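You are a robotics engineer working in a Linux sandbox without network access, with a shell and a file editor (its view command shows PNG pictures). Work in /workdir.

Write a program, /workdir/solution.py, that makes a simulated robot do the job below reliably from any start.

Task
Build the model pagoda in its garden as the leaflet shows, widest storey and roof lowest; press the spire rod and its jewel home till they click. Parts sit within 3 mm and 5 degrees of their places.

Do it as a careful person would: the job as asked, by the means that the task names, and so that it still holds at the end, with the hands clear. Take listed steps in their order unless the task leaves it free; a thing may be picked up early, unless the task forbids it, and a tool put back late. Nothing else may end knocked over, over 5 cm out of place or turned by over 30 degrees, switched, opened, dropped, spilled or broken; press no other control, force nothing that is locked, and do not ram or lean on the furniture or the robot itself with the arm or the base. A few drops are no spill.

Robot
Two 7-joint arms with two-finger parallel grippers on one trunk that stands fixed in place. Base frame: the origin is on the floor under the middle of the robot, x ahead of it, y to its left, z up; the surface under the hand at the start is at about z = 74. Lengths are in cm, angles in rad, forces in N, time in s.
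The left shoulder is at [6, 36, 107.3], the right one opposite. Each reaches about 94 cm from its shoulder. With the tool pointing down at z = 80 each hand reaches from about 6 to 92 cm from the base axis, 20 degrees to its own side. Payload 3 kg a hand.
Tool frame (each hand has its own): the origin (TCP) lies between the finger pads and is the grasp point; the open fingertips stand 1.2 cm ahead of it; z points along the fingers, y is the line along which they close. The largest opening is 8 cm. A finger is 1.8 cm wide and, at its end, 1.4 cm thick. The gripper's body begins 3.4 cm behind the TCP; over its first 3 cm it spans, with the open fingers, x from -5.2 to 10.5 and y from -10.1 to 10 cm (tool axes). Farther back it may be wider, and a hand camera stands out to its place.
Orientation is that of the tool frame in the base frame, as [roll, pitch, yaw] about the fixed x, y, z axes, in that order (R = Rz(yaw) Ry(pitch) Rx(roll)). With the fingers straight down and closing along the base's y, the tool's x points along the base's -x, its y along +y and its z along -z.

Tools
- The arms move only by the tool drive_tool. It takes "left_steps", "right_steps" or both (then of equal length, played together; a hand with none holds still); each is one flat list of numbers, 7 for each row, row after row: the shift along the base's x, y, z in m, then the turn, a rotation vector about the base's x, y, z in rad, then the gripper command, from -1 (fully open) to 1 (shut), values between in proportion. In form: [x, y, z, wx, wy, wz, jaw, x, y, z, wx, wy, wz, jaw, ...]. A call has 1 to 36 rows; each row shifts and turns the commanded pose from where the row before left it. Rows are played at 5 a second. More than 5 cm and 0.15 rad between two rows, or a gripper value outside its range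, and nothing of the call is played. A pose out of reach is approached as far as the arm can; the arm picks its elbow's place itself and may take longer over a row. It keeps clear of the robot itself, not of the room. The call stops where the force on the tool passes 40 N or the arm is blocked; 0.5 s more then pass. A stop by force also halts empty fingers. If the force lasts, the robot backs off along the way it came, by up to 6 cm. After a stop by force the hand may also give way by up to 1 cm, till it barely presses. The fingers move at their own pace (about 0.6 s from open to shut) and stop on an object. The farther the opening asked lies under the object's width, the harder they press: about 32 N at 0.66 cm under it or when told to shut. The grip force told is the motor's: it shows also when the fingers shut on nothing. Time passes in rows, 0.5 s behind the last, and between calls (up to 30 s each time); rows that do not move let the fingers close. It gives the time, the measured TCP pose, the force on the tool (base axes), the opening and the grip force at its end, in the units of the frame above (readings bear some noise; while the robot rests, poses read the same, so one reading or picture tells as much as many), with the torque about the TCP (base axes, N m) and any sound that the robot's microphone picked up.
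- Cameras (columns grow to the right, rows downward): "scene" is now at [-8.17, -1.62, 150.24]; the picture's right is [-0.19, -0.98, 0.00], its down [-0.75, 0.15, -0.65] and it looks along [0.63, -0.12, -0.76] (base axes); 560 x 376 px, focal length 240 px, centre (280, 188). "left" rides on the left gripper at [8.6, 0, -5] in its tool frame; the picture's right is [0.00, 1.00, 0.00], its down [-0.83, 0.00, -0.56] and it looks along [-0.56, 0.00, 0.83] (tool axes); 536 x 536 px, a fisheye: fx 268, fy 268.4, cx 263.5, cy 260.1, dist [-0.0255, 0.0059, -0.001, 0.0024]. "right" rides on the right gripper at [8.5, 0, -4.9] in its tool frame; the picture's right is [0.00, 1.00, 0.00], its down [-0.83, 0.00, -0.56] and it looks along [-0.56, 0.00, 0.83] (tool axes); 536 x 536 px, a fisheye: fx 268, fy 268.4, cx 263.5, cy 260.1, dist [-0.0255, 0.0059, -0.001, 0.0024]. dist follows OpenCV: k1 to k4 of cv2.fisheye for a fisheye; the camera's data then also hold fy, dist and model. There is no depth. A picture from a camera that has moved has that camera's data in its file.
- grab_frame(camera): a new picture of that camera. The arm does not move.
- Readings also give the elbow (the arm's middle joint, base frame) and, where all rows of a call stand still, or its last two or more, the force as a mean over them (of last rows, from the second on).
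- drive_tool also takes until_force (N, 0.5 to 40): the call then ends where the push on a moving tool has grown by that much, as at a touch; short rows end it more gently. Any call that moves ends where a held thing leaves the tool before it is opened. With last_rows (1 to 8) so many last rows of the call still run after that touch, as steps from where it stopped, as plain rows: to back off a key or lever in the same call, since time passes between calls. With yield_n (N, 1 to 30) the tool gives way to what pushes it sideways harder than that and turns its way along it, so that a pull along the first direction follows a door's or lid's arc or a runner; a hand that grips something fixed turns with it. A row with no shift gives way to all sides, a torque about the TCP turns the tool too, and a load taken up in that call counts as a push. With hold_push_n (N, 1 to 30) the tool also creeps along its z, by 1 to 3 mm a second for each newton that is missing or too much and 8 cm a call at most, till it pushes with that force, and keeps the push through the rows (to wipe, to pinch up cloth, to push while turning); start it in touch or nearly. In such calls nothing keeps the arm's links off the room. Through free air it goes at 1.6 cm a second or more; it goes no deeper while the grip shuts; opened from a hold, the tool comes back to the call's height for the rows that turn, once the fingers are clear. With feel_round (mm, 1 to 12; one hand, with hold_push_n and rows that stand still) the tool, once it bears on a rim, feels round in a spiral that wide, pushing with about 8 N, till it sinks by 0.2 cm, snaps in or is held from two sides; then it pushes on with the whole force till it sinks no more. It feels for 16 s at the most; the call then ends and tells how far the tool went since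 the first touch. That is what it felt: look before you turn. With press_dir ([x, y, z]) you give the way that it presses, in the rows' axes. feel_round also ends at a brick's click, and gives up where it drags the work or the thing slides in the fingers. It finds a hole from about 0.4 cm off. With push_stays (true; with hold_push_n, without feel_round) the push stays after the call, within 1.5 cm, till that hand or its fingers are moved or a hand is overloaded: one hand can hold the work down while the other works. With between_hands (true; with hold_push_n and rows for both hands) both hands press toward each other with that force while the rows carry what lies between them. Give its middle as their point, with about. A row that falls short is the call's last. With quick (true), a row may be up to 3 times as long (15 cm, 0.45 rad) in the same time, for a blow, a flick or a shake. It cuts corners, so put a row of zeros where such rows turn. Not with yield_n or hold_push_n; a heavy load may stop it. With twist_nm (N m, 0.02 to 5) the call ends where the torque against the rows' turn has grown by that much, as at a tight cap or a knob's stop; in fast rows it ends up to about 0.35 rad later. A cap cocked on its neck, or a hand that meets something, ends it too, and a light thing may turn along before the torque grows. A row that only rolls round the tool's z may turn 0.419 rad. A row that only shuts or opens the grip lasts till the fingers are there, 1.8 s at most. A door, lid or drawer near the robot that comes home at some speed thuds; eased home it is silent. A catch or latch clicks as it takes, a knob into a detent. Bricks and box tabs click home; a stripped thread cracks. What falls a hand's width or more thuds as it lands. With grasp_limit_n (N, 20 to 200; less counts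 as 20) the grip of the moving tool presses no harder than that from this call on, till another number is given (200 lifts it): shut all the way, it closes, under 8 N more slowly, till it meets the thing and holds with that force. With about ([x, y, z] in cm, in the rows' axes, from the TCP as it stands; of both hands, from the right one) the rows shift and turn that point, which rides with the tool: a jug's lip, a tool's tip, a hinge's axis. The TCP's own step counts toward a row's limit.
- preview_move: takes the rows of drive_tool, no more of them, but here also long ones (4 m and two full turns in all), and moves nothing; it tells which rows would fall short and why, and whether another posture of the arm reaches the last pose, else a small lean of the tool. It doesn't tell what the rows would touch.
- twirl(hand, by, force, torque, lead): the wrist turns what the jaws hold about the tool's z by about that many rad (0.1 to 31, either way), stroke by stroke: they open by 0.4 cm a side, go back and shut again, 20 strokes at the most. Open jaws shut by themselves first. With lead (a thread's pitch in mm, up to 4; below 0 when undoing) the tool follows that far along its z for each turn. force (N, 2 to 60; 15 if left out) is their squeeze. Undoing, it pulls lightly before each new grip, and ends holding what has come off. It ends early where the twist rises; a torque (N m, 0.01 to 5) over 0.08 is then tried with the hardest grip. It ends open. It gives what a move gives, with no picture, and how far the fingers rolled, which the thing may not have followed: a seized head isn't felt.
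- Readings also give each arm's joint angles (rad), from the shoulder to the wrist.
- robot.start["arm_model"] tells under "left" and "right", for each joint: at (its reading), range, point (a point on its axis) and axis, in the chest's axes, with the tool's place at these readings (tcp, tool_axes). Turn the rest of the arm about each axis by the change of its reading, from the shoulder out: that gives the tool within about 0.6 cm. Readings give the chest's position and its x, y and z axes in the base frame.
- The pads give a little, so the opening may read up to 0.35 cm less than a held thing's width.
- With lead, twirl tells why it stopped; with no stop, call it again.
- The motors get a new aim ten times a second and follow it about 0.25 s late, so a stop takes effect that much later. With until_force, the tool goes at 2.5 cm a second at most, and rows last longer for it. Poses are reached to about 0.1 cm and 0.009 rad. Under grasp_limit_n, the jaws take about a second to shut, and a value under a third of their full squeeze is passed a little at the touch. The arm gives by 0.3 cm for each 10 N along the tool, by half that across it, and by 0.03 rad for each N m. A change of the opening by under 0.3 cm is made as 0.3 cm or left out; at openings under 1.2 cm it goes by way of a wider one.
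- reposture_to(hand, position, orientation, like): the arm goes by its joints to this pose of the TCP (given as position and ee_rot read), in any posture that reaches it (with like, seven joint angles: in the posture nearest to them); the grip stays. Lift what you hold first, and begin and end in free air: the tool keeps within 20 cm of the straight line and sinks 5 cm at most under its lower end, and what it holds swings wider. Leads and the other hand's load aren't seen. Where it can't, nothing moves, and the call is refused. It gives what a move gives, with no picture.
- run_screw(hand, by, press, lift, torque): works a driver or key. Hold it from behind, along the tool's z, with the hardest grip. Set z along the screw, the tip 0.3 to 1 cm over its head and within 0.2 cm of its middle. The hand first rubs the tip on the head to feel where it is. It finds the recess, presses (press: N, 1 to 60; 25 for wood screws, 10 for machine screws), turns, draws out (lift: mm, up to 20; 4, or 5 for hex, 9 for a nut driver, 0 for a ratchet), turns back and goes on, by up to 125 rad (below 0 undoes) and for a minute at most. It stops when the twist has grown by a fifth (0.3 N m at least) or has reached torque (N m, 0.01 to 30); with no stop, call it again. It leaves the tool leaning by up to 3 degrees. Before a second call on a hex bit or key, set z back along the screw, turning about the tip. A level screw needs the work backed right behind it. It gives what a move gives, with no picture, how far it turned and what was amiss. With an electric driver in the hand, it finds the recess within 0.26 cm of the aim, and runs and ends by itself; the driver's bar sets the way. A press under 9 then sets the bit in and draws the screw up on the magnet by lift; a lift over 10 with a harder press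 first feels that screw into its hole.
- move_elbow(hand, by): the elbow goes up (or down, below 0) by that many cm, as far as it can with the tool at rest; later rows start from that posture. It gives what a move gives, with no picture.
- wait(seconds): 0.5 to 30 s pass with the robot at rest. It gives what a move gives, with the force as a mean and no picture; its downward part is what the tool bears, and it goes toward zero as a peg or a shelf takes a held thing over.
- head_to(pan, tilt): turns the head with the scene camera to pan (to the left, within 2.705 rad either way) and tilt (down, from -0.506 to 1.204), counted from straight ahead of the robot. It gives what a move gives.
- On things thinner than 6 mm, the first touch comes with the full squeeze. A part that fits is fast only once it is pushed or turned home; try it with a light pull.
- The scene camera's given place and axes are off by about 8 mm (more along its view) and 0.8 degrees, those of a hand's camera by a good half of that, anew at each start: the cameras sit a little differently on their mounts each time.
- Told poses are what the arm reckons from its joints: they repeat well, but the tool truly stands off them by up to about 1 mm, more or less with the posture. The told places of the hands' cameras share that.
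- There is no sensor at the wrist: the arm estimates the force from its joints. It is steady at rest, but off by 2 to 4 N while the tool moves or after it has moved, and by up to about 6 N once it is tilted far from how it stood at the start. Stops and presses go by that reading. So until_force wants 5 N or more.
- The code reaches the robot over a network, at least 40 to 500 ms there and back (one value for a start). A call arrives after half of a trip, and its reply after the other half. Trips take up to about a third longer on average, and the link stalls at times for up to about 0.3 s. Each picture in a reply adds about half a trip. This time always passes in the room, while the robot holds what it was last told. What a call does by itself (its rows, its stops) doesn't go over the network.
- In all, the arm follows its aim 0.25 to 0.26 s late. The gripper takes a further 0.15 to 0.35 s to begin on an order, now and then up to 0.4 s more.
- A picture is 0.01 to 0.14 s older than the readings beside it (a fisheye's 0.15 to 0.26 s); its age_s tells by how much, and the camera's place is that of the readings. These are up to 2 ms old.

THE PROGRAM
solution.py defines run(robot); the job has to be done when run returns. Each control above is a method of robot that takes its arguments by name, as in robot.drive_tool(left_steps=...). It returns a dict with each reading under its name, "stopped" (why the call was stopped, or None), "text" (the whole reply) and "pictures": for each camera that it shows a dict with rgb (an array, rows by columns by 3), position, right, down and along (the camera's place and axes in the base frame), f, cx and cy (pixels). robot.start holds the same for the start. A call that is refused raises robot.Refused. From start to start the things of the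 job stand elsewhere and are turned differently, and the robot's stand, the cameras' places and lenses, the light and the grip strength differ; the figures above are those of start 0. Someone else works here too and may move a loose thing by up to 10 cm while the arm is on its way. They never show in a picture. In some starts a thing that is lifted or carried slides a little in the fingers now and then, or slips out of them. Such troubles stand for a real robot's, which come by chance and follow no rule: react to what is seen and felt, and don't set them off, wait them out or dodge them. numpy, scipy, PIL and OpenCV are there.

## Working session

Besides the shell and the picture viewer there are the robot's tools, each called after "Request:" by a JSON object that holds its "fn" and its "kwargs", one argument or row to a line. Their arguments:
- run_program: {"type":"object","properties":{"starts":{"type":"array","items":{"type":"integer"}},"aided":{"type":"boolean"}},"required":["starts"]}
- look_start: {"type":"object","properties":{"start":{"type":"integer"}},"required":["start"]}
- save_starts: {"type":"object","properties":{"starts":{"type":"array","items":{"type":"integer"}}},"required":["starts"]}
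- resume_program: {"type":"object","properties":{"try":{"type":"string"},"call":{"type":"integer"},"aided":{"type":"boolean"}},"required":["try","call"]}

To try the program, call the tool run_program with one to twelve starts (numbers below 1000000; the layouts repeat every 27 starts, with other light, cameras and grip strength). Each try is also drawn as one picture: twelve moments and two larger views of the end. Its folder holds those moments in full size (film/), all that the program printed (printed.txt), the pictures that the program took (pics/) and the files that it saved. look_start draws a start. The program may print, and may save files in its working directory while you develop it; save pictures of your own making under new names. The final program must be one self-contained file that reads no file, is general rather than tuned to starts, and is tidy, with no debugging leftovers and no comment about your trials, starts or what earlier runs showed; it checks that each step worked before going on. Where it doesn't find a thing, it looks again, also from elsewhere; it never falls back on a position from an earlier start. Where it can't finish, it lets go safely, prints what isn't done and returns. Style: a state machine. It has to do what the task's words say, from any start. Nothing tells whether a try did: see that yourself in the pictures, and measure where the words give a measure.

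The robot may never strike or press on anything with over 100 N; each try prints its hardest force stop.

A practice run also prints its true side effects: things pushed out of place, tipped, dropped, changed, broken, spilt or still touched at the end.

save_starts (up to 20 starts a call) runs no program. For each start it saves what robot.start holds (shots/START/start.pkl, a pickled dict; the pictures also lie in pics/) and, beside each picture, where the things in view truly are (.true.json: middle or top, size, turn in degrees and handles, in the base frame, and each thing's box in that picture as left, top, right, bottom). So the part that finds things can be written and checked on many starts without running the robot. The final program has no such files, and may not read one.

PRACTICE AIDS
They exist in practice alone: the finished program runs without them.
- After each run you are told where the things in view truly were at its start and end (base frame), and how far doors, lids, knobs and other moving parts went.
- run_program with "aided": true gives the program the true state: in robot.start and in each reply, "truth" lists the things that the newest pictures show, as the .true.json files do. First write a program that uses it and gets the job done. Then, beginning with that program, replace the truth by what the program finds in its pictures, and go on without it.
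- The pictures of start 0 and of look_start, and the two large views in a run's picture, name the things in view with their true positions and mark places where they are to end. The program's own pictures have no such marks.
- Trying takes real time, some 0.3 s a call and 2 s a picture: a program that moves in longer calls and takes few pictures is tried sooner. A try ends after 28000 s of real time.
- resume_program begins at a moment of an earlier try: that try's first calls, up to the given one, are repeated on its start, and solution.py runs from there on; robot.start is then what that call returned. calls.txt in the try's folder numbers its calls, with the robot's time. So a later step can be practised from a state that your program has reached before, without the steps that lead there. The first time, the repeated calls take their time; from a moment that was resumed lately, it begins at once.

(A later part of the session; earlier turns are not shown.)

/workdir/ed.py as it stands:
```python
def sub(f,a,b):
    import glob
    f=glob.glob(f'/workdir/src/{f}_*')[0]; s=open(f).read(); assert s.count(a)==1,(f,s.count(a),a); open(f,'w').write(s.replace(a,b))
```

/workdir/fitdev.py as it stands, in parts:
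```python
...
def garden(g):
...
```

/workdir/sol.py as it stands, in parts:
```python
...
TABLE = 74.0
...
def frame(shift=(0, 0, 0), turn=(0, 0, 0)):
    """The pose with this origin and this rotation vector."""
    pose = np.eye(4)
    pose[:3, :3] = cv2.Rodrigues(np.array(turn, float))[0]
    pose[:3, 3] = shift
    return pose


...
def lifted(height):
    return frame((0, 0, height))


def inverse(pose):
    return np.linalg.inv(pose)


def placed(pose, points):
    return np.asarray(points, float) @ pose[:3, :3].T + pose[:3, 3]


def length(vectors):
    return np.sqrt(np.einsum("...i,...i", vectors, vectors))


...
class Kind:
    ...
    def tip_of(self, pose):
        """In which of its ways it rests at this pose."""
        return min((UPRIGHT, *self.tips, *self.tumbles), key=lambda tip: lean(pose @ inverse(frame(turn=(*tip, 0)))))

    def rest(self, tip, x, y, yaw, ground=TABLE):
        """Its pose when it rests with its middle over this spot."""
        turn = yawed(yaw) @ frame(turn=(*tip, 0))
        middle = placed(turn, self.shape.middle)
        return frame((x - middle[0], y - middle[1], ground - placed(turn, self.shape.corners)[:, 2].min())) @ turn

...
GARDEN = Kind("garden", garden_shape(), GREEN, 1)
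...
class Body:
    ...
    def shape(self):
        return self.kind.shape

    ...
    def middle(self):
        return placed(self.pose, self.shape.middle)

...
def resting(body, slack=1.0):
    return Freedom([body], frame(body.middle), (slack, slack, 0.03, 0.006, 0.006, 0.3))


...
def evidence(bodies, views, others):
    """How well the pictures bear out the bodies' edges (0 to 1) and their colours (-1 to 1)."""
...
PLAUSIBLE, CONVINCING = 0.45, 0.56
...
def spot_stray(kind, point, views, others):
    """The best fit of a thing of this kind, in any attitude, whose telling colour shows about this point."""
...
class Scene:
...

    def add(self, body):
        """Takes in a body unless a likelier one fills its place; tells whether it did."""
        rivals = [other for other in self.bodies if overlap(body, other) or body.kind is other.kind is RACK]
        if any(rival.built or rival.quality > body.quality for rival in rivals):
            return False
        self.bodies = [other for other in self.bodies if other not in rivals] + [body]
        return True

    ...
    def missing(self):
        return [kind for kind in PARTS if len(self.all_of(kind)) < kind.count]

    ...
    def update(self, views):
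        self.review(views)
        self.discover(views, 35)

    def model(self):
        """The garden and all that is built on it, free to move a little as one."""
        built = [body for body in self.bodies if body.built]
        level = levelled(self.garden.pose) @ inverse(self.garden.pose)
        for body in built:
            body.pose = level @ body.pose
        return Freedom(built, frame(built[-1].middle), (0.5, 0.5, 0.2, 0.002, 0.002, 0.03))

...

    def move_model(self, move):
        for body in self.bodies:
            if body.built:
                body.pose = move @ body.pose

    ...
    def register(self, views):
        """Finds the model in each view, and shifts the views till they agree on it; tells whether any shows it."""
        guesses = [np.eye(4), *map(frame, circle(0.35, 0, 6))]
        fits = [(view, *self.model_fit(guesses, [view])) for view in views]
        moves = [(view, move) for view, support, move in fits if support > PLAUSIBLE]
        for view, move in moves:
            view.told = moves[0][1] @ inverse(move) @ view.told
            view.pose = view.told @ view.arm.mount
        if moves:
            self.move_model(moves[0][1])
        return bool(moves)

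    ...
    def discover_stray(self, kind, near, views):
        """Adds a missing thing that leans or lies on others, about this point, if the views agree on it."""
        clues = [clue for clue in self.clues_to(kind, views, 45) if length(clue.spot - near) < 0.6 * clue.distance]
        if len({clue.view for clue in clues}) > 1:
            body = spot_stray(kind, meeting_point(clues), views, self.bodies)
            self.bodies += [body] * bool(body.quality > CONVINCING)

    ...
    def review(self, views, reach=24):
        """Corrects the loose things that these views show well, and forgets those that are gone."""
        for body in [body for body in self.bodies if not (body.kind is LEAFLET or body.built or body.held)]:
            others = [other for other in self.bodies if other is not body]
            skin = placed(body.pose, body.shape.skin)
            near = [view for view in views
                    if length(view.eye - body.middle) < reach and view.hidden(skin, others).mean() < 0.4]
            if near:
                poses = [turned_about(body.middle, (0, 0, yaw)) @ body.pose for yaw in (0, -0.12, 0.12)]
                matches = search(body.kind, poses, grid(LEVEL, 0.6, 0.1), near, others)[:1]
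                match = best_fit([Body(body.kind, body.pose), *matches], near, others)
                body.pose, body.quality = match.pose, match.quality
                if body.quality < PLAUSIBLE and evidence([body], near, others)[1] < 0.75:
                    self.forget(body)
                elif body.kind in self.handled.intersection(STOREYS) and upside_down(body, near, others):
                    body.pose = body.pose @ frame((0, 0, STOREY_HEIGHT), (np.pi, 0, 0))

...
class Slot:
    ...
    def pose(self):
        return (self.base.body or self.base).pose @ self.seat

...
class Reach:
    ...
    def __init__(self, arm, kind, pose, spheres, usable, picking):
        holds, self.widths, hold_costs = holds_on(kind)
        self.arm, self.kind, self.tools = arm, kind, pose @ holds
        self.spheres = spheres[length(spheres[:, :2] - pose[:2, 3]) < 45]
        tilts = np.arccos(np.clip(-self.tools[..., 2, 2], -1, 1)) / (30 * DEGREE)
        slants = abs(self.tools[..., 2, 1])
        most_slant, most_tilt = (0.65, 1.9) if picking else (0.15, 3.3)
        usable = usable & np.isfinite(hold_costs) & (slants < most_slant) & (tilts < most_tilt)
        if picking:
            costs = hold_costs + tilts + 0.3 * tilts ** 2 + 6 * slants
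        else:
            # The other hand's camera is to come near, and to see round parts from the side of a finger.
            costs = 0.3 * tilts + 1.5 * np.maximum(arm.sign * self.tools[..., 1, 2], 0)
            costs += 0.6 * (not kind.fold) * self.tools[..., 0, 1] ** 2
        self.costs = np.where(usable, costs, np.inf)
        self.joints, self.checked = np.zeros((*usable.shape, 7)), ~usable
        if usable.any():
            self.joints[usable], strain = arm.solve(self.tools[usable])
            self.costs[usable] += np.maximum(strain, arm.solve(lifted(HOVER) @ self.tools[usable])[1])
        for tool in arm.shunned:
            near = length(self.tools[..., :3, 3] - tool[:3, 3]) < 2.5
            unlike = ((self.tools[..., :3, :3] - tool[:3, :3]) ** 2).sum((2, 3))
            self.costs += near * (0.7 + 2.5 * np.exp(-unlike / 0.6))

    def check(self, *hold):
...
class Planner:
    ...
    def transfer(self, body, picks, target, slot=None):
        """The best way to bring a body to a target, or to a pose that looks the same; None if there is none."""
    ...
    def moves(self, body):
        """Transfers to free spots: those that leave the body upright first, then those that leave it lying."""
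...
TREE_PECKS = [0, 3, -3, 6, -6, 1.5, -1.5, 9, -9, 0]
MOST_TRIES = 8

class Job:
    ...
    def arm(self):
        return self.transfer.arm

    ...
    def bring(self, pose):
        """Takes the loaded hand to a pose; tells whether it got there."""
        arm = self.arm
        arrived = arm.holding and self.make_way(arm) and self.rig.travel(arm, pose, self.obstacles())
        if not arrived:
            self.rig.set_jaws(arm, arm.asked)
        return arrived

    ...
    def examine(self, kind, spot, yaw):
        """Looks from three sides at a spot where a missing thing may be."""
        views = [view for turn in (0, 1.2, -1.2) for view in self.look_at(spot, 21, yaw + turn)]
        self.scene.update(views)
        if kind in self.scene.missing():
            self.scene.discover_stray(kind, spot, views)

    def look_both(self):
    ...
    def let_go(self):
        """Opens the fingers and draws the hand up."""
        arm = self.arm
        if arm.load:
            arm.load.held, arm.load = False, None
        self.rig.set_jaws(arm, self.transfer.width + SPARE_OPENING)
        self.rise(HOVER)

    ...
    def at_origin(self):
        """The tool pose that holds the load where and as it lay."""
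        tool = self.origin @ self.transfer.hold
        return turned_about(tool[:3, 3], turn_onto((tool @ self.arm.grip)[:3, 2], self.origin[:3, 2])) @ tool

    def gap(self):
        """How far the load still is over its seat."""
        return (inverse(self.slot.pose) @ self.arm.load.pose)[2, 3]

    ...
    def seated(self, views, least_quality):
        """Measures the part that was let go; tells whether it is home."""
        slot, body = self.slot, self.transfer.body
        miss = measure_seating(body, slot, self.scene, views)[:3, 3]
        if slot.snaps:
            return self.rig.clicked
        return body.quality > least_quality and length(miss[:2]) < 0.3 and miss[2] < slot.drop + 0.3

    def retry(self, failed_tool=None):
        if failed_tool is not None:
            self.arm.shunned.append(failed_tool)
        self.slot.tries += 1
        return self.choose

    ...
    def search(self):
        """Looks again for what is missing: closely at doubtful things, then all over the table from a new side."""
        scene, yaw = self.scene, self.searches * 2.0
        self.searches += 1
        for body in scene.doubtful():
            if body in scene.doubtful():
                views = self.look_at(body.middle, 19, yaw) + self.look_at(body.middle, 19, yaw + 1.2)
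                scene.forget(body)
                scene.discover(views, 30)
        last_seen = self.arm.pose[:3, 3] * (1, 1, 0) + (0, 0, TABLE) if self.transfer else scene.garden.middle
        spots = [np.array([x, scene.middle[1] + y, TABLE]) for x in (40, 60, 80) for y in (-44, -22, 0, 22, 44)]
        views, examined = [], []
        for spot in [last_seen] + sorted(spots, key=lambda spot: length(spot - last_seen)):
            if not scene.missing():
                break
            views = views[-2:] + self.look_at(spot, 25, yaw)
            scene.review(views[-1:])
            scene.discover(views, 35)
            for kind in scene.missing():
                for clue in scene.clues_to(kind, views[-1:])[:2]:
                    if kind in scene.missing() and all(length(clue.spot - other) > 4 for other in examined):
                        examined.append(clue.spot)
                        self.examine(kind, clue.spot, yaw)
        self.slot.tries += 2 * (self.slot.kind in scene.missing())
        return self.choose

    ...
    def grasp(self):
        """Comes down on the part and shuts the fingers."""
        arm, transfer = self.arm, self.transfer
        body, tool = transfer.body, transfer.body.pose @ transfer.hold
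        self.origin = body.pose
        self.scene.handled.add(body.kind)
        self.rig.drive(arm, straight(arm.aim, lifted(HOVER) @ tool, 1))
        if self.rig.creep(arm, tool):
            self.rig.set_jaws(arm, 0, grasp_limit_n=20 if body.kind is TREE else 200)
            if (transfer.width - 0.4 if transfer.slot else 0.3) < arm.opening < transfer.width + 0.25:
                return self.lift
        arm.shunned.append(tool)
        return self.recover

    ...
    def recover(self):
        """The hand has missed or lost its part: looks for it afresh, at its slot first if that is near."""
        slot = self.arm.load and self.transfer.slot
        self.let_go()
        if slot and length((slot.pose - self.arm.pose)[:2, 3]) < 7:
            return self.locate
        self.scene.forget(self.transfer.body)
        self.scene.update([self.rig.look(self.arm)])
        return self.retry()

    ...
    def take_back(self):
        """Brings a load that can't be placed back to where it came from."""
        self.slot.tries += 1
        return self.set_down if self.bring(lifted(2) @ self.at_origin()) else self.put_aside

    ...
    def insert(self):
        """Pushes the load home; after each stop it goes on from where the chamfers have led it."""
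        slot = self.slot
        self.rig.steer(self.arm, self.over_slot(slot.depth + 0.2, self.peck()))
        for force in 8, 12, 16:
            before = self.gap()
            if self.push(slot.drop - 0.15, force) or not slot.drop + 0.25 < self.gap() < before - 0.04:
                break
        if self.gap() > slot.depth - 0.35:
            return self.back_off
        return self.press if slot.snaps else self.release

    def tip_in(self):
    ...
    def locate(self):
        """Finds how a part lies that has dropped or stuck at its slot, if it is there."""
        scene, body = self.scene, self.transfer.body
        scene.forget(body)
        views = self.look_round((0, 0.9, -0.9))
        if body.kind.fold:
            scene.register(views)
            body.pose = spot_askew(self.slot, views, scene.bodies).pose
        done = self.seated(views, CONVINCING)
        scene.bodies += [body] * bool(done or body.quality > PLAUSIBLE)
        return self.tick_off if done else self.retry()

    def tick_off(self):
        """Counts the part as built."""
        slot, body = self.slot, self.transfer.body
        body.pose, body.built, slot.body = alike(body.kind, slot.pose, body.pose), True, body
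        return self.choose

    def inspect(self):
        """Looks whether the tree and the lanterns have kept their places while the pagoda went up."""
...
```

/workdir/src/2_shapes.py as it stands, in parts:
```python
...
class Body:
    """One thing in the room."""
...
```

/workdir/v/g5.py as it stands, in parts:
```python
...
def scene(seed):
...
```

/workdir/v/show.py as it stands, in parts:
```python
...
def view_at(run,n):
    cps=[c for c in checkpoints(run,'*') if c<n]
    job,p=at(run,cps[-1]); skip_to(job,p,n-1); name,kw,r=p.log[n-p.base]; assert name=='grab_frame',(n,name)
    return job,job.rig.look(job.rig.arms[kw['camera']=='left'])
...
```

```bash
cd /workdir && for s in 1 5; do echo == $s; grep -v "travel failed" runs/042_start$s/trace.txt | cut -c1-150 | grep "DROP\|ASKEW\|STRAY\|approach\|take_back\|put_aside\|search\|GAVE\|recover" ; done
```

```text
== 1
[67] t95 cpu42 approach === tree r c0.0 w2.7 t0/0 y57/0 at 66.8 3.1 78.2
[106] t185 cpu46 approach === stair r c1.3 w3.0 t7/8 y-128/-180 at 49.8 29.0 75.0
   DROP stair by 0.2 0.1 0.1 seat 57.2 -15.0 75.6 truth {(56.9 -15.2 76.5 33)}
[120] t214 cpu47 recover 
   ASKEW@131 stair 56.9 -15.1 76.6 34d q0.77
[131] t234 cpu53 approach === stair r c5.2 w3.0 t19/22 y4/0 at 56.9 -15.1 76.5
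[165] t296 cpu58 approach === lantern l c0.0 w2.3 t0/0 y-85/180 at 58.7 25.7 76.4
   DROP lantern by -0.3 -0.2 0.8 seat 54.7 -10.4 77.1 truth {(56.9 -8.4 76.7 87) (80.8 13.6 76.3 0)}
[180] t325 cpu58 recover 
   ASKEW@191 lantern 57.0 -8.2 76.1 24d q0.38
[191] t343 cpu65 search missing ['lantern']
[203] t367 cpu75 approach === lantern l c0.7 w2.3 t0/0 y-89/-90 at 80.8 13.7 76.4
[237] t428 cpu90 approach === VIA lantern l c2.7 w2.3 t0/0 y4/4 at 57.0 -8.4 76.7
[250] t461 cpu92 approach === lantern r c5.7 w2.3 t42/45 y5/90 at 40.2 -12.5 75.1
[285] t522 cpu97 approach === widest storey l c3.0 w5.8 t15/15 y-59/-0 at 82.5 -1.7 75.1
[321] t597 cpu105 approach === widest roof r c0.0 w4.4 t0/0 y5/90 at 49.1 -60.9 75.4
[355] t655 cpu112 approach === wide storey l c0.6 w5.3 t0/0 y-94/0 at 42.8 2.4 75.1
   DROP wide storey by 0.1 0.4 0.3 seat 62.5 -15.0 81.0 truth {(62.5 -12.2 82.0 3)}
[370] t686 cpu113 recover 
   ASKEW@384 wide storey 63.2 -12.5 80.5 21d q0.46
[384] t708 cpu122 search missing ['wide storey']
[404] t742 cpu149 search missing ['wide storey']
[428] t805 cpu180 search missing ['wide storey']
   STRAY@471 wide storey 63 -12 81 -> 62.5 -12.1 81.3 19d q0.69
[471] t907 cpu213 approach === wide storey r c0.9 w5.3 t4/15 y90/0 at 62.5 -12.1 81.3
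[505] t997 cpu221 approach === wide roof r c0.0 w3.9 t0/0 y13/-0 at 80.3 -40.6 75.4
[539] t1054 cpu230 approach === middling storey l c0.6 w4.8 t0/0 y-153/-90 at 83.9 26.4 75.0
[575] t1120 cpu240 approach === middling roof r c0.0 w3.4 t0/0 y41/90 at 57.4 -40.1 75.4
   DROP middling roof by 0.1 -0.1 0.8 seat 62.5 -15.0 86.1 truth {(62.4 -15.0 86.1 0)}
[591] t1149 cpu240 recover 
   ASKEW@602 middling roof 62.5 -14.9 86.1 0d q0.79
[602] t1164 cpu249 approach === narrow storey r c0.7 w4.3 t0/0 y28/-180 at 43.3 22.5 75.0
   DROP narrow storey by 0.2 -0.2 0.6 seat 62.5 -14.9 87.6 truth {(84.1 -7.4 75.1 1)}
[615] t1200 cpu250 recover 
   ASKEW@626 narrow storey 62.2 -14.9 86.3 7d q0.16
[626] t1218 cpu262 search missing ['narrow storey']
[633] t1245 cpu264 approach === narrow storey r c2.8 w4.3 t23/22 y142/-90 at 84.2 -7.4 75.1
[672] t1329 cpu274 approach === narrow roof r c0.0 w2.9 t0/0 y-23/90 at 76.2 -60.7 75.4
[706] t1391 cpu284 approach === narrowest storey r c0.6 w3.8 t0/0 y3/90 at 56.1 12.3 75.0
[717] t1409 cpu284 recover 
[720] t1413 cpu286 approach === narrowest storey r c0.5 w3.8 t0/0 y-17/90 at 57.8 14.2 75.1
   DROP narrowest storey by 0.3 0.1 1.3 seat 62.5 -14.9 90.9 truth set()
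[733] t1439 cpu286 recover 
   ASKEW@744 narrowest storey 62.7 -15.1 89.5 16d q0.15
[744] t1454 cpu297 search missing ['narrowest storey']
[758] t1490 cpu304 approach === narrowest storey r c2.8 w3.8 t15/15 y-83/-0 at 74.8 -22.5 75.1
[761] t1499 cpu310 approach === VIA narrowest storey r c3.9 w4.7 t8/8 y22/-8 at 74.8 -22.4 75.1
[770] t1522 cpu311 recover 
[773] t1526 cpu313 approach === narrowest storey r c1.8 w3.8 t7/7 y22/-0 at 74.4 -22.6 75.1
[776] t1532 cpu318 approach === VIA narrowest storey r c3.4 w3.8 t8/8 y22/-8 at 74.5 -22.6 75.1
[794] t1572 cpu320 put_aside 
[804] t1602 cpu321 approach === narrowest storey r c0.5 w3.8 t0/0 y-0/90 at 49.9 13.0 75.1
[847] t1685 cpu338 approach === narrowest roof r c0.0 w2.2 t0/0 y144/91 at 80.9 -17.5 76.0
   DROP narrowest roof by 0.5 0.2 0.4 seat 62.4 -14.9 93.3 truth {(62.2 -14.9 93.7 12)}
[860] t1707 cpu338 recover 
   ASKEW@871 narrowest roof 62.3 -14.9 93.6 12d q0.91
[871] t1723 cpu353 approach === narrowest roof r c0.3 w2.2 t4/7 y-178/91 at 62.3 -14.9 93.7
[911] t1811 cpu369 approach === rod l c0.0 w0.6 t0/0 y-142/-179 at 73.6 3.9 77.8
   DROP rod by -0.5 -0.2 0.9 seat 62.5 -15.0 97.5 truth set()
[927] t1844 cpu370 recover 
[940] t1867 cpu376 approach === rod l c0.1 w0.6 t1/0 y-59/-179 at 62.6 -15.2 97.3
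[945] t1883 cpu377 search missing ['rod']
[972] t1927 cpu384 approach === VIA rod r c2.7 w0.6 t15/15 y-11/169 at 89.0 -35.8 74.3
[986] t1956 cpu385 approach === rod r c4.3 w0.6 t8/82 y-11/-44 at 50.5 -37.1 74.4
[996] t1977 cpu385 recover 
[999] t1981 cpu387 approach === rod r c4.9 w0.6 t0/90 y170/-89 at 49.7 -37.0 74.3
[1012] t2013 cpu388 recover 
[1015] t2016 cpu389 search missing ['rod']
[1021] t2029 cpu411 search missing ['rod']
GAVE UP
== 5
[67] t105 cpu64 approach === VIA narrowest roof r c0.0 w2.2 t0/0 y2/-0 at 78.5 -11.4 76.0
[73] t146 cpu78 approach === VIA jewel r c3.4 w1.6 t7/8 y4/-0 at 84.4 -18.4 74.8
[86] t184 cpu88 approach === tree l c0.0 w2.7 t0/0 y-6/-75 at 82.2 19.7 78.1
[131] t271 cpu93 approach === stair r c1.0 w3.0 t0/0 y130/180 at 55.7 14.7 75.0
   DROP stair by -0.2 -0.1 0.0 seat 57.1 -15.0 75.6 truth {(57.2 -14.9 76.5 31)}
[146] t304 cpu94 recover 
   ASKEW@161 stair 57.2 -14.9 76.6 31d q0.61
[161] t332 cpu103 approach === stair l c3.9 w3.0 t17/23 y-175/-180 at 57.2 -14.9 76.6
[195] t407 cpu108 approach === lantern l c0.0 w2.3 t0/0 y-128/180 at 67.6 2.3 76.4
   DROP lantern by 0.3 -0.4 0.9 seat 54.6 -10.5 77.1 truth {(58.2 -10.1 76.7 87) (87.2 1.8 76.3 0)}
[208] t432 cpu109 recover 
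   ASKEW@219 lantern 57.3 -11.3 77.9 30d q0.29
[219] t452 cpu116 search missing ['lantern']
[222] t463 cpu119 approach === lantern l c2.5 w2.3 t37/37 y-178/-0 at 87.2 1.8 76.4
[255] t536 cpu153 approach === VIA lantern r c3.2 w4.7 t15/15 y149/-1 at 58.3 -10.0 76.7
[271] t602 cpu154 approach === lantern r c3.9 w2.3 t20/67 y47/-90 at 38.1 22.8 75.0
[304] t669 cpu159 approach === widest storey r c0.4 w5.8 t0/0 y89/90 at 49.6 1.1 75.0
   DROP widest storey by 0.2 0.0 1.5 seat 62.5 -15.0 77.7 truth {(63.1 -15.0 78.2 11)}
[320] t706 cpu160 recover 
   ASKEW@333 widest storey 63.1 -15.0 78.2 11d q0.82
[333] t730 cpu168 approach === widest storey r c1.9 w5.8 t11/0 y90/90 at 63.1 -15.0 78.2
[367] t799 cpu174 approach === widest roof r c0.1 w4.4 t0/0 y-10/90 at 46.1 -49.1 75.4
[401] t861 cpu181 approach === wide storey l c0.7 w5.3 t0/0 y-75/180 at 60.0 1.7 75.0
[437] t928 cpu190 approach === wide roof r c0.0 w3.9 t0/0 y3/90 at 61.6 -35.7 75.4
[473] t1000 cpu198 approach === middling storey r c0.6 w4.8 t0/0 y3/89 at 41.1 8.1 75.0
[505] t1063 cpu208 approach === middling roof l c0.0 w3.4 t0/0 y0/-0 at 44.1 -26.5 75.4
[539] t1131 cpu216 approach === narrow storey l c0.5 w4.3 t0/0 y-98/-90 at 58.9 31.0 75.1
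[570] t1193 cpu224 approach === narrow roof r c0.0 w2.9 t0/0 y124/180 at 76.3 -50.4 75.4
   DROP narrow roof by 0.0 -0.4 0.9 seat 62.5 -15.1 89.4 truth {(62.5 -15.0 89.8 10)}
[586] t1233 cpu225 recover 
   ASKEW@600 narrow roof 62.5 -15.0 89.8 10d q0.56
[600] t1261 cpu237 approach === narrow roof r c0.2 w2.9 t3/7 y90/180 at 62.5 -15.0 89.8
[636] t1342 cpu247 approach === narrowest storey r c0.9 w3.8 t0/0 y-13/90 at 48.0 -8.8 75.0
[670] t1414 cpu258 approach === narrowest roof r c0.3 w2.2 t7/7 y-180/90 at 76.5 -17.0 76.0
[704] t1483 cpu269 approach === rod l c0.0 w0.6 t0/0 y16/0 at 74.7 3.7 77.8
   DROP rod by -0.0 -0.5 0.3 seat 62.4 -14.9 97.5 truth set()
[719] t1515 cpu270 recover 
[730] t1530 cpu276 approach === rod r c0.1 w0.6 t2/0 y0/0 at 62.5 -15.5 100.0
[842] t1739 cpu326 take_back 
[850] t1756 cpu327 approach === rod r c0.1 w0.6 t2/0 y34/-177 at 61.9 -15.7 99.3
[971] t1974 cpu407 take_back 
[979] t1993 cpu408 approach === rod r c0.1 w0.6 t2/0 y31/1 at 61.0 -16.3 99.4
[1106] t2219 cpu491 take_back 
[1114] t2235 cpu491 search missing ['rod']
   STRAY@1144 rod 75 15 75 -> 73.6 13.7 74.5 40d q0.46
   STRAY@1154 rod 75 15 76 -> 74.5 14.7 74.6 33d q0.39
   STRAY@1179 rod 48 -35 83 -> 48.2 -35.0 80.6 0d q0.73
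[1179] t2412 cpu552 approach === rod r c0.1 w0.6 t0/0 y17/1 at 48.2 -35.0 80.6
[1243] t2558 cpu572 search missing ['rod']
   STRAY@1307 rod 74 20 75 -> 73.2 19.0 74.1 34d q0.44
GAVE UP
```

```bash
cd /workdir && grep -v "travel failed" runs/042_start5/trace.txt | cut -c1-170 | awk '/DROP rod/{f=1} f' | head -48; grep -n "preview_move" runs/042_start13/calls.txt | tail -3; grep "travel failed" runs/042_start13/trace.txt | tail -5; cat devhooks.py | head -70
```

```text
   DROP rod by -0.0 -0.5 0.3 seat 62.4 -14.9 97.5 truth set()
[719] t1515 cpu270 recover 
[721] t1519 cpu270 locate 
[730] t1530 cpu276 choose miss 0.09 -0.52 2.53 2d ax -0.05 -0.45 q0.55
[730] t1530 cpu276 approach === rod r c0.1 w0.6 t2/0 y0/0 at 62.5 -15.5 100.0
[735] t1547 cpu277 grasp q0.58 at 62.56 -15.45 100.05
[738] t1554 cpu277 lift 
[739] t1556 cpu277 carry open 0.6 F27.5 spin0.00 yaw-4
[741] t1559 cpu277 watch 
[743] t1566 cpu278 align observer az75 rise22 d29 t34
   [745] joint 0.14 0.03 2.15 / -0.1 0.1 -0.0 grip 0.14 0.11 -0.38 / -0.0 0.4 0.0 q0.69 base q0.79 drift -0.00 0.00 -0.03 garden 59.93 -14.98 73.97
[749] t1575 cpu281 align 
   [751] joint 0.04 0.00 2.18 / 0.4 -0.3 0.0 grip 0.14 0.09 -0.45 / 0.1 0.3 0.0 q0.61 base q0.80 drift 0.01 -0.01 -0.02 garden 59.95 -14.99 73.99
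[751] t1575 cpu285 insert 
   [756] creep STOP 0.04 0.06 1.06 / -0.0 -0.3 -0.0 F -0.6 0.7 2.7 T 0.08 0.01 0.08  
   [757] creep STOP 0.01 0.04 1.01 / 0.0 -0.1 0.0 F -0.7 2.0 1.4 T 0.06 0.20 0.06 snap 
   [758] creep STOP 0.03 0.10 0.98 / -0.0 -0.2 0.0 F -0.5 0.9 4.0 T 0.16 0.12 -0.02  
[758] t1592 cpu285 back_off 
[759] t1593 cpu285 align 
   [761] joint -0.21 0.03 2.25 / -0.2 -0.8 -0.0 grip -0.03 0.06 -0.40 / 0.1 -0.1 0.0 q0.62 base q0.19 drift 0.01 0.03 -0.03 garden 59.93 -14.99 74.05
[761] t1593 cpu290 insert 
   [766] creep STOP -0.01 0.03 0.97 / -0.2 -0.2 -0.0 F -1.6 0.7 2.4 T 0.00 0.00 0.00  
   [767] creep STOP 0.03 0.03 0.95 / -0.3 -0.2 -0.0 F -0.5 1.0 2.3 T 0.03 0.15 0.03  
[767] t1608 cpu290 back_off 
[768] t1609 cpu290 align 
   [770] joint -0.04 -0.09 2.47 / 0.1 -1.3 -0.0 grip -0.07 0.07 -0.28 / 0.5 -1.1 0.0 q0.62 base q0.20 drift 0.01 -0.01 -0.02 garden 59.97 -14.96 73.98
[770] t1609 cpu294 insert 
   [775] creep STOP 0.17 0.03 1.13 / 0.1 0.4 0.0 F -1.3 0.5 2.8 T 0.02 -0.11 -0.01  
   [776] creep STOP 0.19 0.10 1.12 / 0.1 0.1 -0.0 F -0.5 1.0 3.6 T 0.00 -0.05 -0.03  
[776] t1624 cpu294 back_off 
[777] t1625 cpu294 align 
   [779] joint 0.07 0.06 2.27 / 0.0 0.3 -0.0 grip -0.08 0.05 -0.25 / 0.5 -0.9 0.0 q0.60 base q0.18 drift -0.01 -0.03 0.01 garden 59.96 -14.98 74.01
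[779] t1625 cpu298 insert 
   [784] creep STOP -0.04 0.04 1.13 / 0.2 -0.2 -0.0 F -0.3 1.1 1.3 T -0.14 0.07 0.07  
   [785] creep STOP -0.06 0.05 1.12 / 0.2 -0.2 -0.0 F 0.0 0.8 3.7 T -0.03 -0.01 -0.06  
[785] t1640 cpu298 back_off 
[786] t1641 cpu298 align 
   [788] joint -0.00 -0.08 2.19 / 0.0 -0.1 -0.0 grip -0.02 0.06 -0.34 / 0.3 -0.8 0.0 q0.58 base q0.16 drift -0.01 -0.02 0.03 garden 59.95 -14.99 74.00
[788] t1641 cpu302 insert 
   [793] creep STOP 0.05 0.19 1.02 / -0.1 0.3 -0.0 F -0.5 1.2 2.3 T -0.04 -0.03 -0.01  
   [794] creep STOP 0.05 0.24 1.01 / -0.1 0.3 -0.0 F -0.5 0.5 3.6 T -0.03 0.00 -0.07  
[794] t1655 cpu302 back_off 
[795] t1657 cpu302 align 
   [797] joint -0.05 0.06 2.29 / -0.7 -0.5 0.0 grip -0.01 0.05 -0.28 / -0.2 -1.6 -0.0 q0.60 base q0.17 drift 0.00 0.02 -0.01 garden 59.95 -14.96 74.04
[797] t1657 cpu306 insert 
   [802] creep STOP 0.01 -0.02 1.09 / 0.1 0.0 -0.0 F -0.1 -1.0 2.4 T 0.18 -0.02 0.03  
   [803] creep STOP 0.01 -0.04 1.06 / 0.0 -0.3 0.0 F -0.5 1.1 2.7 T -0.05 0.00 0.03  
[803] t1671 cpu306 back_off 
447:447 1018.3 s preview_move
448:448 1019.4 s preview_move
449:449 1020.5 s preview_move
   [445] travel failed right calls 1 36 -5 80 
   [446] travel failed right calls 1 36 -5 80 
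   [447] travel failed right calls 1 36 -5 80 
   [448] travel failed right calls 1 36 -5 80 
   [449] travel failed right calls 1 36 -5 80 
import sol,dbg,cv2
from sol import *
def f2(v,n=2): return ' '.join(f'{x:.{n}f}' for x in np.ravel(v))
def off(m): return f2(m[:3,3])+' / '+f2(turn_between(np.eye(4),m)/DEGREE,1)
MISS=[]
def tilt(t): return np.arccos(np.clip(-t[2,2],-1,1))/DEGREE
def describe(job,name):
    tr=job.transfer
    if name=='approach':
        pick,place=tr.body.pose@tr.hold,tr.target@tr.hold
        return f'=== {"" if tr.slot else "VIA "}{tr.body.kind.name} {tr.arm.side[0]} c{tr.cost:.1f} w{tr.width:.1f} t{tilt(pick):.0f}/{tilt(place):.0f} y{swing_and_yaw(pick)[1]/DEGREE:.0f}/{swing_and_yaw(place)[1]/DEGREE:.0f} at {f2(tr.body.middle,1)}'
    if name=='grasp': return f'q{tr.body.quality:.2f} at {f2(tr.body.middle)}'
    if name=='carry': return f'open {tr.arm.opening} F{tr.arm.squeeze} spin{tr.arm.spin_support:.2f} yaw{yaw_of(tr.body.pose)/DEGREE:.0f}'
    if name=='search': return 'missing '+str([k.name for k in job.scene.missing()])
    if name=='align' and not job.looks and not job.pecks:
        o=job.rig.other(tr.arm); d=placed(o.pose,CAMERA)-placed(job.slot.pose,(0,0,job.slot.depth))
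        return f'observer az{np.arctan2(d[1],d[0])/DEGREE:.0f} rise{np.arcsin(d[2]/length(d))/DEGREE:.0f} d{length(d):.0f} t{tilt(o.pose):.0f}'
    if name=='choose' and MISS: return MISS.pop()
    return ''
def install(job,robot,log):
    def joint(arm,scene,views,orig=sol.measure_joint):
        slot=job.slot; orig(arm,scene,views); garden,bodies=scene.garden,scene.bodies
        L=arm.load; rel=inverse(alike(L.kind,slot.pose,L.pose))@L.pose
        log(f'   [{robot.n}] joint {off(rel)} grip {off(job.transfer.hold@arm.grip)} q{agreement(L,views,bodies):.2f} base q{agreement(slot.base.body,views,bodies):.2f} drift {f2((inverse(views[1].told@views[1].arm.mount)@views[1].pose)[:3,3])} garden {f2(garden.pose[:3,3])}')
        crop=[L,Body(L.kind,slot.pose)]
        dbg.sheet([dbg.draw(v,[L]+[b for b in bodies if b.built],bodies,380,crop,f'{robot.n} {L.kind.name}',pad=22) for v in views],f'j_{robot.n}.png',2)
    sol.measure_joint=joint
    def seating(body,slot,scene,views,orig=sol.measure_seating):
        m=orig(body,slot,scene,views); MISS.append(f'miss {f2(m[:3,3])} {lean(m)/DEGREE:.0f}d ax {f2((body.pose-slot.place)[:2,3])} q{body.quality:.2f}')
        if body.quality<0.45 or length(m[:3,3])>0.2: dbg.sheet([dbg.draw(v,[body]+[b for b in scene.bodies if b.built],scene.bodies,380,[body,Body(body.kind,slot.pose)],f'{robot.n} seat',pad=22) for v in views],f'j_{robot.n}.png',2)
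        return m
    sol.measure_seating=seating
    def creep(rig,arm,goal,stride=0.45,force=8,orig=Rig.creep):
        ok=orig(rig,arm,goal,stride,force); r=robot.last
        if stride<0.3 or not ok:
            rel=off(inverse(alike(arm.load.kind,job.slot.pose,arm.load.pose))@arm.load.pose) if arm.load and job.transfer.slot else 'miss '+f2(arm.pose[:3,3]-goal[:3,3])
            log(f'   [{robot.n}] creep {"ok" if ok else "STOP"} {rel} F {f2(r[arm.side+"_force"],1)} T {f2(r[arm.side+"_wrist_torque"])} {r.get("heard") or ""} {"" if ok else "" if "as much as was asked" in str(r["stopped"]) else str(r["stopped"])[:110]}')
        return ok
    Rig.creep=creep
    def stray(kind,point,views,others,orig=sol.spot_stray):
        b=orig(kind,point,views,others); log(f'   STRAY@{robot.n} {kind.name} {f2(point,0)} -> {f2(b.middle,1)} {lean(b.pose)/DEGREE:.0f}d q{b.quality:.2f}')
        dbg.sheet([dbg.draw(v,[b],others,380,[b],f'{robot.n} stray',pad=22) for v in views[:2]],f'j_{robot.n}.png',2); return b
    sol.spot_stray=stray
    def travel(rig,arm,goal,spheres,orig=Rig.travel):
        n=robot.n; ok=orig(rig,arm,goal,spheres)
        if not ok: log(f'   [{robot.n}] travel failed {arm.side} calls {robot.n-n} {f2(goal[:3,3],0)} {robot.last.get("stopped") if robot.n-n>1 else ""}')
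        return ok
    Rig.travel=travel
    def knocked(slot,views,bodies,orig=sol.knocked_out):
        k=orig(slot,views,bodies); o=[b for b in bodies if b is not slot.body]; near=views_of(slot.body.middle,views,o,2)
        b=best_fit([Body(slot.kind,slot.body.pose)],near,o,loosely)
        log(f'   INSPECT {slot.kind.name} n{len(near)} q{b.quality:.2f} {lean(b.pose)/DEGREE:.1f}d {length(b.middle-slot.body.middle):.2f}',k and f'KNOCKED {f2(k.middle-slot.body.middle)} {lean(k.pose)/DEGREE:.0f}d q{k.quality:.2f}' or ''); return k
    sol.knocked_out=knocked
    def askew(slot,views,others,orig=sol.spot_askew):
        b=orig(slot,views,others); log(f'   ASKEW@{robot.n} {slot.kind.name} {f2(b.middle,1)} {lean(b.pose)/DEGREE:.0f}d q{b.quality:.2f}')
        dbg.sheet([dbg.draw(v,[b],others,380,[b],f'{robot.n} askew',pad=22) for v in views[:2]],f'k_{robot.n}.png',2); return b
    sol.spot_askew=askew
```

```bash
cd /workdir && export PYTHONPATH=$PYTHONPATH:. && cat > v/k1.py <<'E'
from v.show import *
import copy
run='042_start7'
for reg in 0,1:
    job,v=view_at(run,259); sc=job.scene; b=job.transfer.body
    before=sc.garden.pose
    if reg:
        sc.register([v]); b.pose=sc.garden.pose@inverse(before)@b.pose
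    others=[o for o in sc.bodies if o is not b]
    print('garden',f2(sc.garden.pose[:3,3]),'body',f2(b.middle),evidence([b],[v],others))
    for dx in np.arange(-0.6,0.61,0.2):
        m=Body(b.kind,frame((dx,0,0))@b.pose); fit([resting(m)],[v],others,(4,3,2,1.5)); print(f2(dx),f2(m.middle),f2(evidence([m],[v],others)))
    sc.review([v]); print('->',f2(b.middle),b.quality)
E
python3 v/k1.py; sed -n 1,400p src/2_shapes.py | grep -n "STAIR\|def rest\|def tip_of\|upturned\|RACK\|tumbles" 
```

```text
garden 59.78 -14.99 73.96 body 56.51 -15.37 76.55 (np.float64(0.4227412467106385), np.float64(0.7878787878035295))
-0.60 55.82 -15.34 76.55 0.40 0.87
-0.40 56.06 -15.38 76.54 0.48 0.92
-0.20 56.28 -15.37 76.55 0.29 0.86
0.00 56.53 -15.37 76.56 0.43 0.79
0.20 56.78 -15.36 76.56 0.78 0.68
0.40 56.78 -15.36 76.56 0.78 0.68
0.60 57.05 -15.34 76.56 0.38 0.66
-> 56.06 -15.38 76.54 0.4801669790409313
garden 60.00 -14.98 74.02 body 56.73 -15.38 76.62 (np.float64(0.7908171934897478), np.float64(0.6794188861841151))
-0.60 56.00 -15.40 76.61 0.42 0.91
-0.40 56.48 -15.37 76.62 0.43 0.74
-0.20 56.48 -15.37 76.62 0.43 0.75
0.00 56.72 -15.37 76.62 0.78 0.68
0.20 56.99 -15.35 76.63 0.41 0.66
0.40 56.99 -15.35 76.63 0.41 0.66
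0.60 57.50 -15.32 76.62 0.41 0.65
-> 56.72 -15.37 76.62 0.775546027631545
123:STAIR_SEAT = (-2.816, 0.0, 0.6)
142:    sockets = [(0.72, 0.72, seat) for seat in LANTERN_SEATS] + [(0.52, 0.52, TREE_SEAT), (1.123, 1.546, STAIR_SEAT)]
276:    tumbles: tuple = ()      # those in which it lies only after a fall
281:    def tip_of(self, pose):
283:        return min((UPRIGHT, *self.tips, *self.tumbles), key=lambda tip: lean(pose @ inverse(frame(turn=(*tip, 0)))))
285:    def rest(self, tip, x, y, yaw, ground=TABLE):
301:RACK = Kind("rack", rack_shape(), WOOD, 2)
304:                tumbles=(LYING, FLIPPED)) for size, half in zip(SIZES, HALVES)]
306:              tumbles=(FLIPPED,)) for size, half in zip(SIZES, HALVES[:4])]
307:TOP_ROOF = Kind("narrowest roof", roof_shape(4.72, 1.465, True), SLATE, 4, (2.2,), (2.85,), tumbles=(FLIPPED, (0, 2.45)))
314:STAIR = Kind("stair", stair_shape(), STONE, 1, (3.0, 2.2), (1.12, 0.25), (0, 0.25, 0.6), (),
320:            GOLD, 0, (2.08,), (0.13,), tumbles=(LYING, FLIPPED))
325:PARTS = [*ROOFS, *STOREYS, TREE, LANTERN, STAIR, ROD, DOME, RINGS, JEWEL]
352:    def upturned(self):
353:        return FLIPPED in self.kind.tumbles and lean(self.pose) > 2.2
```

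```bash
cd /workdir && export PYTHONPATH=$PYTHONPATH:. && cat v/i5.py; python3 v/i5.py 2>&1 | tail -70 | cut -c1-170
```

```text
import rec,sys,glob,numpy as np
for run in sorted(glob.glob('runs/036_*')+glob.glob('runs/041_*')):
    p=rec.Player(run[5:])
    for i,(n,k,r) in enumerate(p.log):
        if isinstance(r,dict) and 'left the tool' in str(r.get('stopped')):
            side='left' if 'left_steps' in k else 'right'; rows=np.reshape(k[side+'_steps'],(-1,7)); row=int(r['stopped'].split('row ')[1].split()[0])
            print(run[5:],i,side,f'row {row}/{len(rows)}',r[side+'_position'],'left',(rows[row:,:3].sum(0)*100).round(1),'step',(rows[row-1,:3]*100).round(1),r.get('heard'))
036_start55 115 right row 10/22 [52.83, 10.18, 81.41] left [  3.7 -22.   -2.2] step [ 0.6 -3.4  0. ] None
036_start55 702 right row 6/36 [75.83, -30.75, 93.01] left [-12.9  15.2   8.3] step [0.  0.  2.7] thud
036_start63 152 left row 36/36 [50.63, 9.98, 83.58] left [0. 0. 0.] step [-0.6 -0.   0. ] None
036_start63 510 right row 7/25 [78.53, -60.75, 94.11] left [-16.1  35.7  -1.1] step [0. 0. 0.] thud
041_start69 522 right row 14/27 [72.63, -30.52, 99.06] left [-9.2  4.8 -1.8] step [-1.2  0.6  0. ] thud
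041_start70 130 left row 14/17 [57.07, -15.1, 80.96] left [ 0.   0.  -1.1] step [ 0.  -0.  -1.1] None
041_start70 379 right row 4/19 [47.34, -37.85, 88.78] left [15.2 22.8 -0.4] step [0.  0.  1.4] None
041_start76 442 right row 3/18 [57.2, -41.33, 86.84] left [ 5.3 21.4  1. ] step [0.  0.  2.9] None
041_start76 454 right row 5/7 [57.07, -41.21, 80.23] left [-0.   0.   0.4] step [-0.   0.   0.9] None
041_start76 712 right row 19/30 [55.88, -38.06, 105.27] left [ 6.2 16.9 -0.9] step [1.1 3.1 0. ] thud
041_start76 729 right row 6/24 [54.4, -41.54, 93.26] left [ 8.2 21.6  8.7] step [0.  0.  2.7] thud
041_start77 511 right row 5/7 [77.48, -58.76, 80.45] left [-0.   0.   0.4] step [-0.   0.   0.9] None
041_start78 84 right row 29/36 [61.64, -12.95, 86.74] left [-6.8 -3.7  0. ] step [-1.  -0.5  0. ] thud
041_start79 114 right row 7/7 [44.74, 2.6, 80.77] left [0. 0. 0.] step [0. 0. 0.] None
041_start79 128 right row 36/36 [57.27, -19.89, 81.37] left [0. 0. 0.] step [0. 0. 0.] None
```

```bash
cd /workdir && sed -n 262,359p src/2_shapes.py; grep -v "travel failed" runs/042_start1/trace.txt | cut -c1-170 | tail -24
```

```text
    return shape.finish()


@dataclass(eq=False)
class Kind:
    """A kind of thing, the ways it can rest, and where fingers may take it."""
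    name: str
    shape: Shape
    colour: int
    fold: int                # how many turns about its axis look alike; 0 if it is round
    widths: tuple = ()       # width between the pads, closing along its y and, if it differs, along its x
    floors: tuple = ()       # the height on it down to which the fingers reach, likewise
    shifts: tuple = (0,)     # how far off its axis the pads may lie
    tips: tuple = ()         # the turns about its x and y, from upright, in which it may lie
    tumbles: tuple = ()      # those in which it lies only after a fall
    count: int = 1
    most_skew: float = 0.2   # by how much the pads may miss its widest place
    most_tilt: float = 2.0   # how far the fingers may lean from its axis

    def tip_of(self, pose):
        """In which of its ways it rests at this pose."""
        return min((UPRIGHT, *self.tips, *self.tumbles), key=lambda tip: lean(pose @ inverse(frame(turn=(*tip, 0)))))

    def rest(self, tip, x, y, yaw, ground=TABLE):
        """Its pose when it rests with its middle over this spot."""
        turn = yawed(yaw) @ frame(turn=(*tip, 0))
        middle = placed(turn, self.shape.middle)
        return frame((x - middle[0], y - middle[1], ground - placed(turn, self.shape.corners)[:, 2].min())) @ turn

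    @property
    def sides(self):
        """From how many sides it can be gripped."""
        return 4 if self.fold and self is not TREE else 24


UPRIGHT, LYING, FLIPPED = (0, 0), (0, QUARTER), (0, np.pi)
SIZES = ("widest", "wide", "middling", "narrow", "narrowest")
HALVES = (2.9, 2.65, 2.4, 2.15, 1.9)
GARDEN = Kind("garden", garden_shape(), GREEN, 1)
RACK = Kind("rack", rack_shape(), WOOD, 2)
LEAFLET = Kind("leaflet", leaflet_shape(), GREEN, 1)
STOREYS = [Kind(size + " storey", storey_shape(half), RED, 4, (2 * half,), (0.55,), (0, half - 0.9),
                tumbles=(LYING, FLIPPED)) for size, half in zip(SIZES, HALVES)]
ROOFS = [Kind(size + " roof", roof_shape(half + 2.82, half - 0.435, False), SLATE, 4, (2 * half - 1.37,), (1.92,),
              tumbles=(FLIPPED,)) for size, half in zip(SIZES, HALVES[:4])]
TOP_ROOF = Kind("narrowest roof", roof_shape(4.72, 1.465, True), SLATE, 4, (2.2,), (2.85,), tumbles=(FLIPPED, (0, 2.45)))
ROOFS.append(TOP_ROOF)
PLUGS = {roof: Kind("plug", plug_shape(half - 0.435), UNSEEN, 4, (2 * half - 0.87,), (0.08,), most_tilt=0.15)
         for roof, half in zip(ROOFS, HALVES)}
TREE = Kind("tree", tree_shape(), GREEN, 4, (2.7,), (3.92,), (0, 0.3, 0.6), ((0, 1.76), (0, 1.87)))
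TREE_PEG = Kind("tree's peg", peg_shape(), BROWN, 4)
LANTERN = Kind("lantern", lantern_shape(), STONE, 4, (2.3,), (3.05,), (0, 0.3, 0.6), ((0, 1.52),), count=2)
STAIR = Kind("stair", stair_shape(), STONE, 1, (3.0, 2.2), (1.12, 0.25), (0, 0.25, 0.6), (),
             (LYING, (0, -QUARTER), (0, -2.716), (QUARTER, 0), (-QUARTER, 0)))
ROD = Kind("rod", gold_shape([(0.28, 0), (0.28, ROD_LENGTH)], [(0.24, 0), (0.24, ROD_LENGTH)]),
           GOLD, 0, (0.58,), (3.0,), (0, 1.0), (LYING,))
DOME = Kind("dome", gold_shape([(1.04, 0), (1.04, 0.5), (0.96, 0.78), (0.76, 1.04), (0.52, DOME_HEIGHT)],
                               [(1.04, 0), (0.32, 0), (0.32, DOME_HEIGHT)]),
            GOLD, 0, (2.08,), (0.13,), tumbles=(LYING, FLIPPED))
RINGS = Kind("ring stack", gold_shape([(0.84, 0), (0.84, 3.4)], [(0.84, 0), (0.84, 3.4), (0.33, 0), (0.33, 3.4)]),
             GOLD, 0, (1.7,), (1.1,), (0, 0.5, 0.8), (LYING,))
JEWEL = Kind("jewel", gold_shape([(0.62, 0), (0.78, 0.3), (0.78, 1.2), (0.44, 1.75), (0.04, 2.25)],
                                 [(0.62, 0), (0.3, 0)]), GOLD, 0, (1.56,), (0.14,), (0, 0.55, 0.8), (LYING,))
PARTS = [*ROOFS, *STOREYS, TREE, LANTERN, STAIR, ROD, DOME, RINGS, JEWEL]


def alike(kind, pose, near):
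    """Of the poses in which the kind looks as it does at this one, the nearest to another."""
    yaw = yaw_of(inverse(pose) @ near)
    return pose @ yawed(yaw - wrapped(yaw, 2 * np.pi / kind.fold) if kind.fold else yaw)


@dataclass(eq=False)
class Body:
    """One thing in the room."""
    kind: Kind
    pose: np.ndarray
    quality: float = 0.0
    held: bool = False
    built: bool = False

    @property
    def shape(self):
        return self.kind.shape

    @property
    def middle(self):
        return placed(self.pose, self.shape.middle)

    @property
    def upturned(self):
        return FLIPPED in self.kind.tumbles and lean(self.pose) > 2.2

    def spheres(self):
        points = placed(self.pose, self.shape.skin)
        return np.c_[points, np.zeros(len(points))]


[972] t1927 cpu384 approach === VIA rod r c2.7 w0.6 t15/15 y-11/169 at 89.0 -35.8 74.3
[975] t1933 cpu384 grasp q0.70 at 89.02 -35.79 74.28
[978] t1939 cpu384 lift 
[979] t1941 cpu384 carry open 0.45 F27.4 spin0.00 yaw-12
[982] t1951 cpu384 set_down 
   [983] creep STOP miss -0.08 0.06 0.24 F -2.9 2.1 -0.3 T -0.10 -0.16 0.05  
[986] t1956 cpu385 choose 
[986] t1956 cpu385 approach === rod r c4.3 w0.6 t8/82 y-11/-44 at 50.5 -37.1 74.4
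[990] t1967 cpu385 grasp q0.82 at 50.21 -37.08 74.42
[993] t1973 cpu385 lift 
[994] t1975 cpu385 carry open 0.0 F19.8 spin0.00 yaw169
[996] t1977 cpu385 recover 
[999] t1981 cpu386 choose 
[999] t1981 cpu387 approach === rod r c4.9 w0.6 t0/90 y170/-89 at 49.7 -37.0 74.3
[1003] t1992 cpu387 grasp q0.74 at 50.05 -37.09 74.28
[1006] t1998 cpu387 lift 
[1007] t2000 cpu387 carry open 0.46 F27.9 spin0.00 yaw-11
[1012] t2013 cpu388 recover 
[1015] t2016 cpu389 choose 
[1015] t2016 cpu389 search missing ['rod']
[1021] t2029 cpu391 choose 
[1021] t2029 cpu411 search missing ['rod']
[1024] t2055 cpu413 choose 
GAVE UP
```

```bash
cd /workdir && export PYTHONPATH=$PYTHONPATH:. && cp -r src src_042 && cat > /tmp/e1.py <<'E'
from ed import sub
# a click tells that it is in
sub(8,"""        if self.gap() > slot.depth - 0.35:
            return self.back_off
        return self.press if slot.snaps else self.release
""","""        if self.gap() > slot.depth - 0.35 and not self.rig.clicked:
            return self.back_off
        return self.press if slot.snaps else self.release
""")
# riders
sub(5,'''    def add(self, body):''','''    def bears(self, pose):
        """Whether a thing at this pose is on or over the garden."""
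        return (abs(placed(inverse(self.garden.pose), pose[:3, 3])[:2]) < GARDEN.shape.high[:2]).all()

    def riders(self):
        """The loose things that lie on the model."""
        return [body for body in self.bodies if not (body.built or body.held) and self.bears(body.pose)]

    def add(self, body):''')
sub(5,'''        if moves:
            self.move_model(moves[0][1])
        return bool(moves)''','''        if moves:
            self.move_model(moves[0][1], self.riders())
        return bool(moves)''')
sub(5,'''    def move_model(self, move):
        for body in self.bodies:
            if body.built:''','''    def move_model(self, move, riders=()):
        for body in self.bodies:
            if body.built or body in riders:''')
sub(5,'''        """Corrects the loose things that these views show well, and forgets those that are gone."""
''','''        """Corrects the loose things that these views show well, and forgets those that are gone."""
        if self.riders():
            self.register(views)
''')
sub(8,'''        self.origin = body.pose
        self.scene.handled''','''        level = body.kind.rest(body.kind.tip_of(body.pose), *body.middle[:2], 0)
        self.origin = level if self.scene.bears(body.pose) else body.pose
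        self.scene.handled''')
sub(8,'''        """Brings a load that can't be placed back to where it came from."""
        self.slot.tries += 1
        return self.set_down if self.bring(lifted(2) @ self.at_origin()) else self.put_aside''','''        """Brings a load that can't be placed back to where it came from, unless that is on the model."""
        self.slot.tries += 1
        arrived = not self.scene.bears(self.origin) and self.bring(lifted(2) @ self.at_origin())
        return self.set_down if arrived else self.put_aside''')
sub(8,'''        slot = self.arm.load and self.transfer.slot
        self.let_go()
        if slot and length((slot.pose - self.arm.pose)[:2, 3]) < 7:''','''        self.let_go()
        if self.transfer.body.kind is self.slot.kind and length((self.slot.pose - self.arm.pose)[:2, 3]) < 7:''')
sub(8,'''        done = self.seated(views, CONVINCING)
        scene.bodies += [body] * bool(done or body.quality > PLAUSIBLE)
        return self.tick_off if done else self.retry()
''','''        done = self.seated(views, CONVINCING)
        if done or body.quality > CONVINCING:
            scene.bodies.append(body)
            return self.tick_off if done else self.retry()
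        scene.update(views)
        scene.discover_stray(body.kind, body.middle, views)
        if body.kind in scene.missing():
            body = max(body, spot_stray(body.kind, body.middle, views, scene.bodies), key=lambda match: match.quality)
            scene.bodies += [body] * bool(body.quality > PLAUSIBLE)
        return self.retry()
''')
sub(8,'''        self.scene.update(views)
        if kind in self.scene.missing():
            self.scene.discover_stray(kind, spot, views)
''','''        self.scene.update(views)
        self.scene.discover_stray(kind, spot, views)
''')
sub(5,'''        if len({clue.view for clue in clues}) > 1:''','''        if kind in self.missing() and len({clue.view for clue in clues}) > 1:''')
sub(8,'''        last_seen = self.arm.pose[:3, 3] * (1, 1, 0) + (0, 0, TABLE) if self.transfer else scene.garden.middle''','''        last_seen = (self.transfer.body if self.transfer else scene.garden).middle * (1, 1, 0) + (0, 0, TABLE)''')
sub(6,'''        for tool in arm.shunned:
            near = length(self.tools[..., :3, 3] - tool[:3, 3]) < 2.5
            unlike = ((self.tools[..., :3, :3] - tool[:3, :3]) ** 2).sum((2, 3))
            self.costs += near * (0.7 + 2.5 * np.exp(-unlike / 0.6))
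''','''        failures = np.zeros(usable.shape)
        for tool in arm.shunned:
            near = length(self.tools[..., :3, 3] - tool[:3, 3]) < 2.5
            unlike = ((self.tools[..., :3, :3] - tool[:3, :3]) ** 2).sum((2, 3))
            failures += near * (0.7 + 2.5 * np.exp(-unlike / 0.6))
        self.costs += np.where(failures < 5, failures, np.inf)
''')
sub(8,"MOST_TRIES = 8","MOST_TRIES = 12")
E
python3 /tmp/e1.py && ./build.sh && cat build.sh ed.py
```

```text
#!/bin/bash
cd /workdir; cat src/[0-9]_*.py > sol.py
def sub(f,a,b):
    import glob
    f=glob.glob(f'/workdir/src/{f}_*')[0]; s=open(f).read(); assert s.count(a)==1,(f,s.count(a),a); open(f,'w').write(s.replace(a,b))
```

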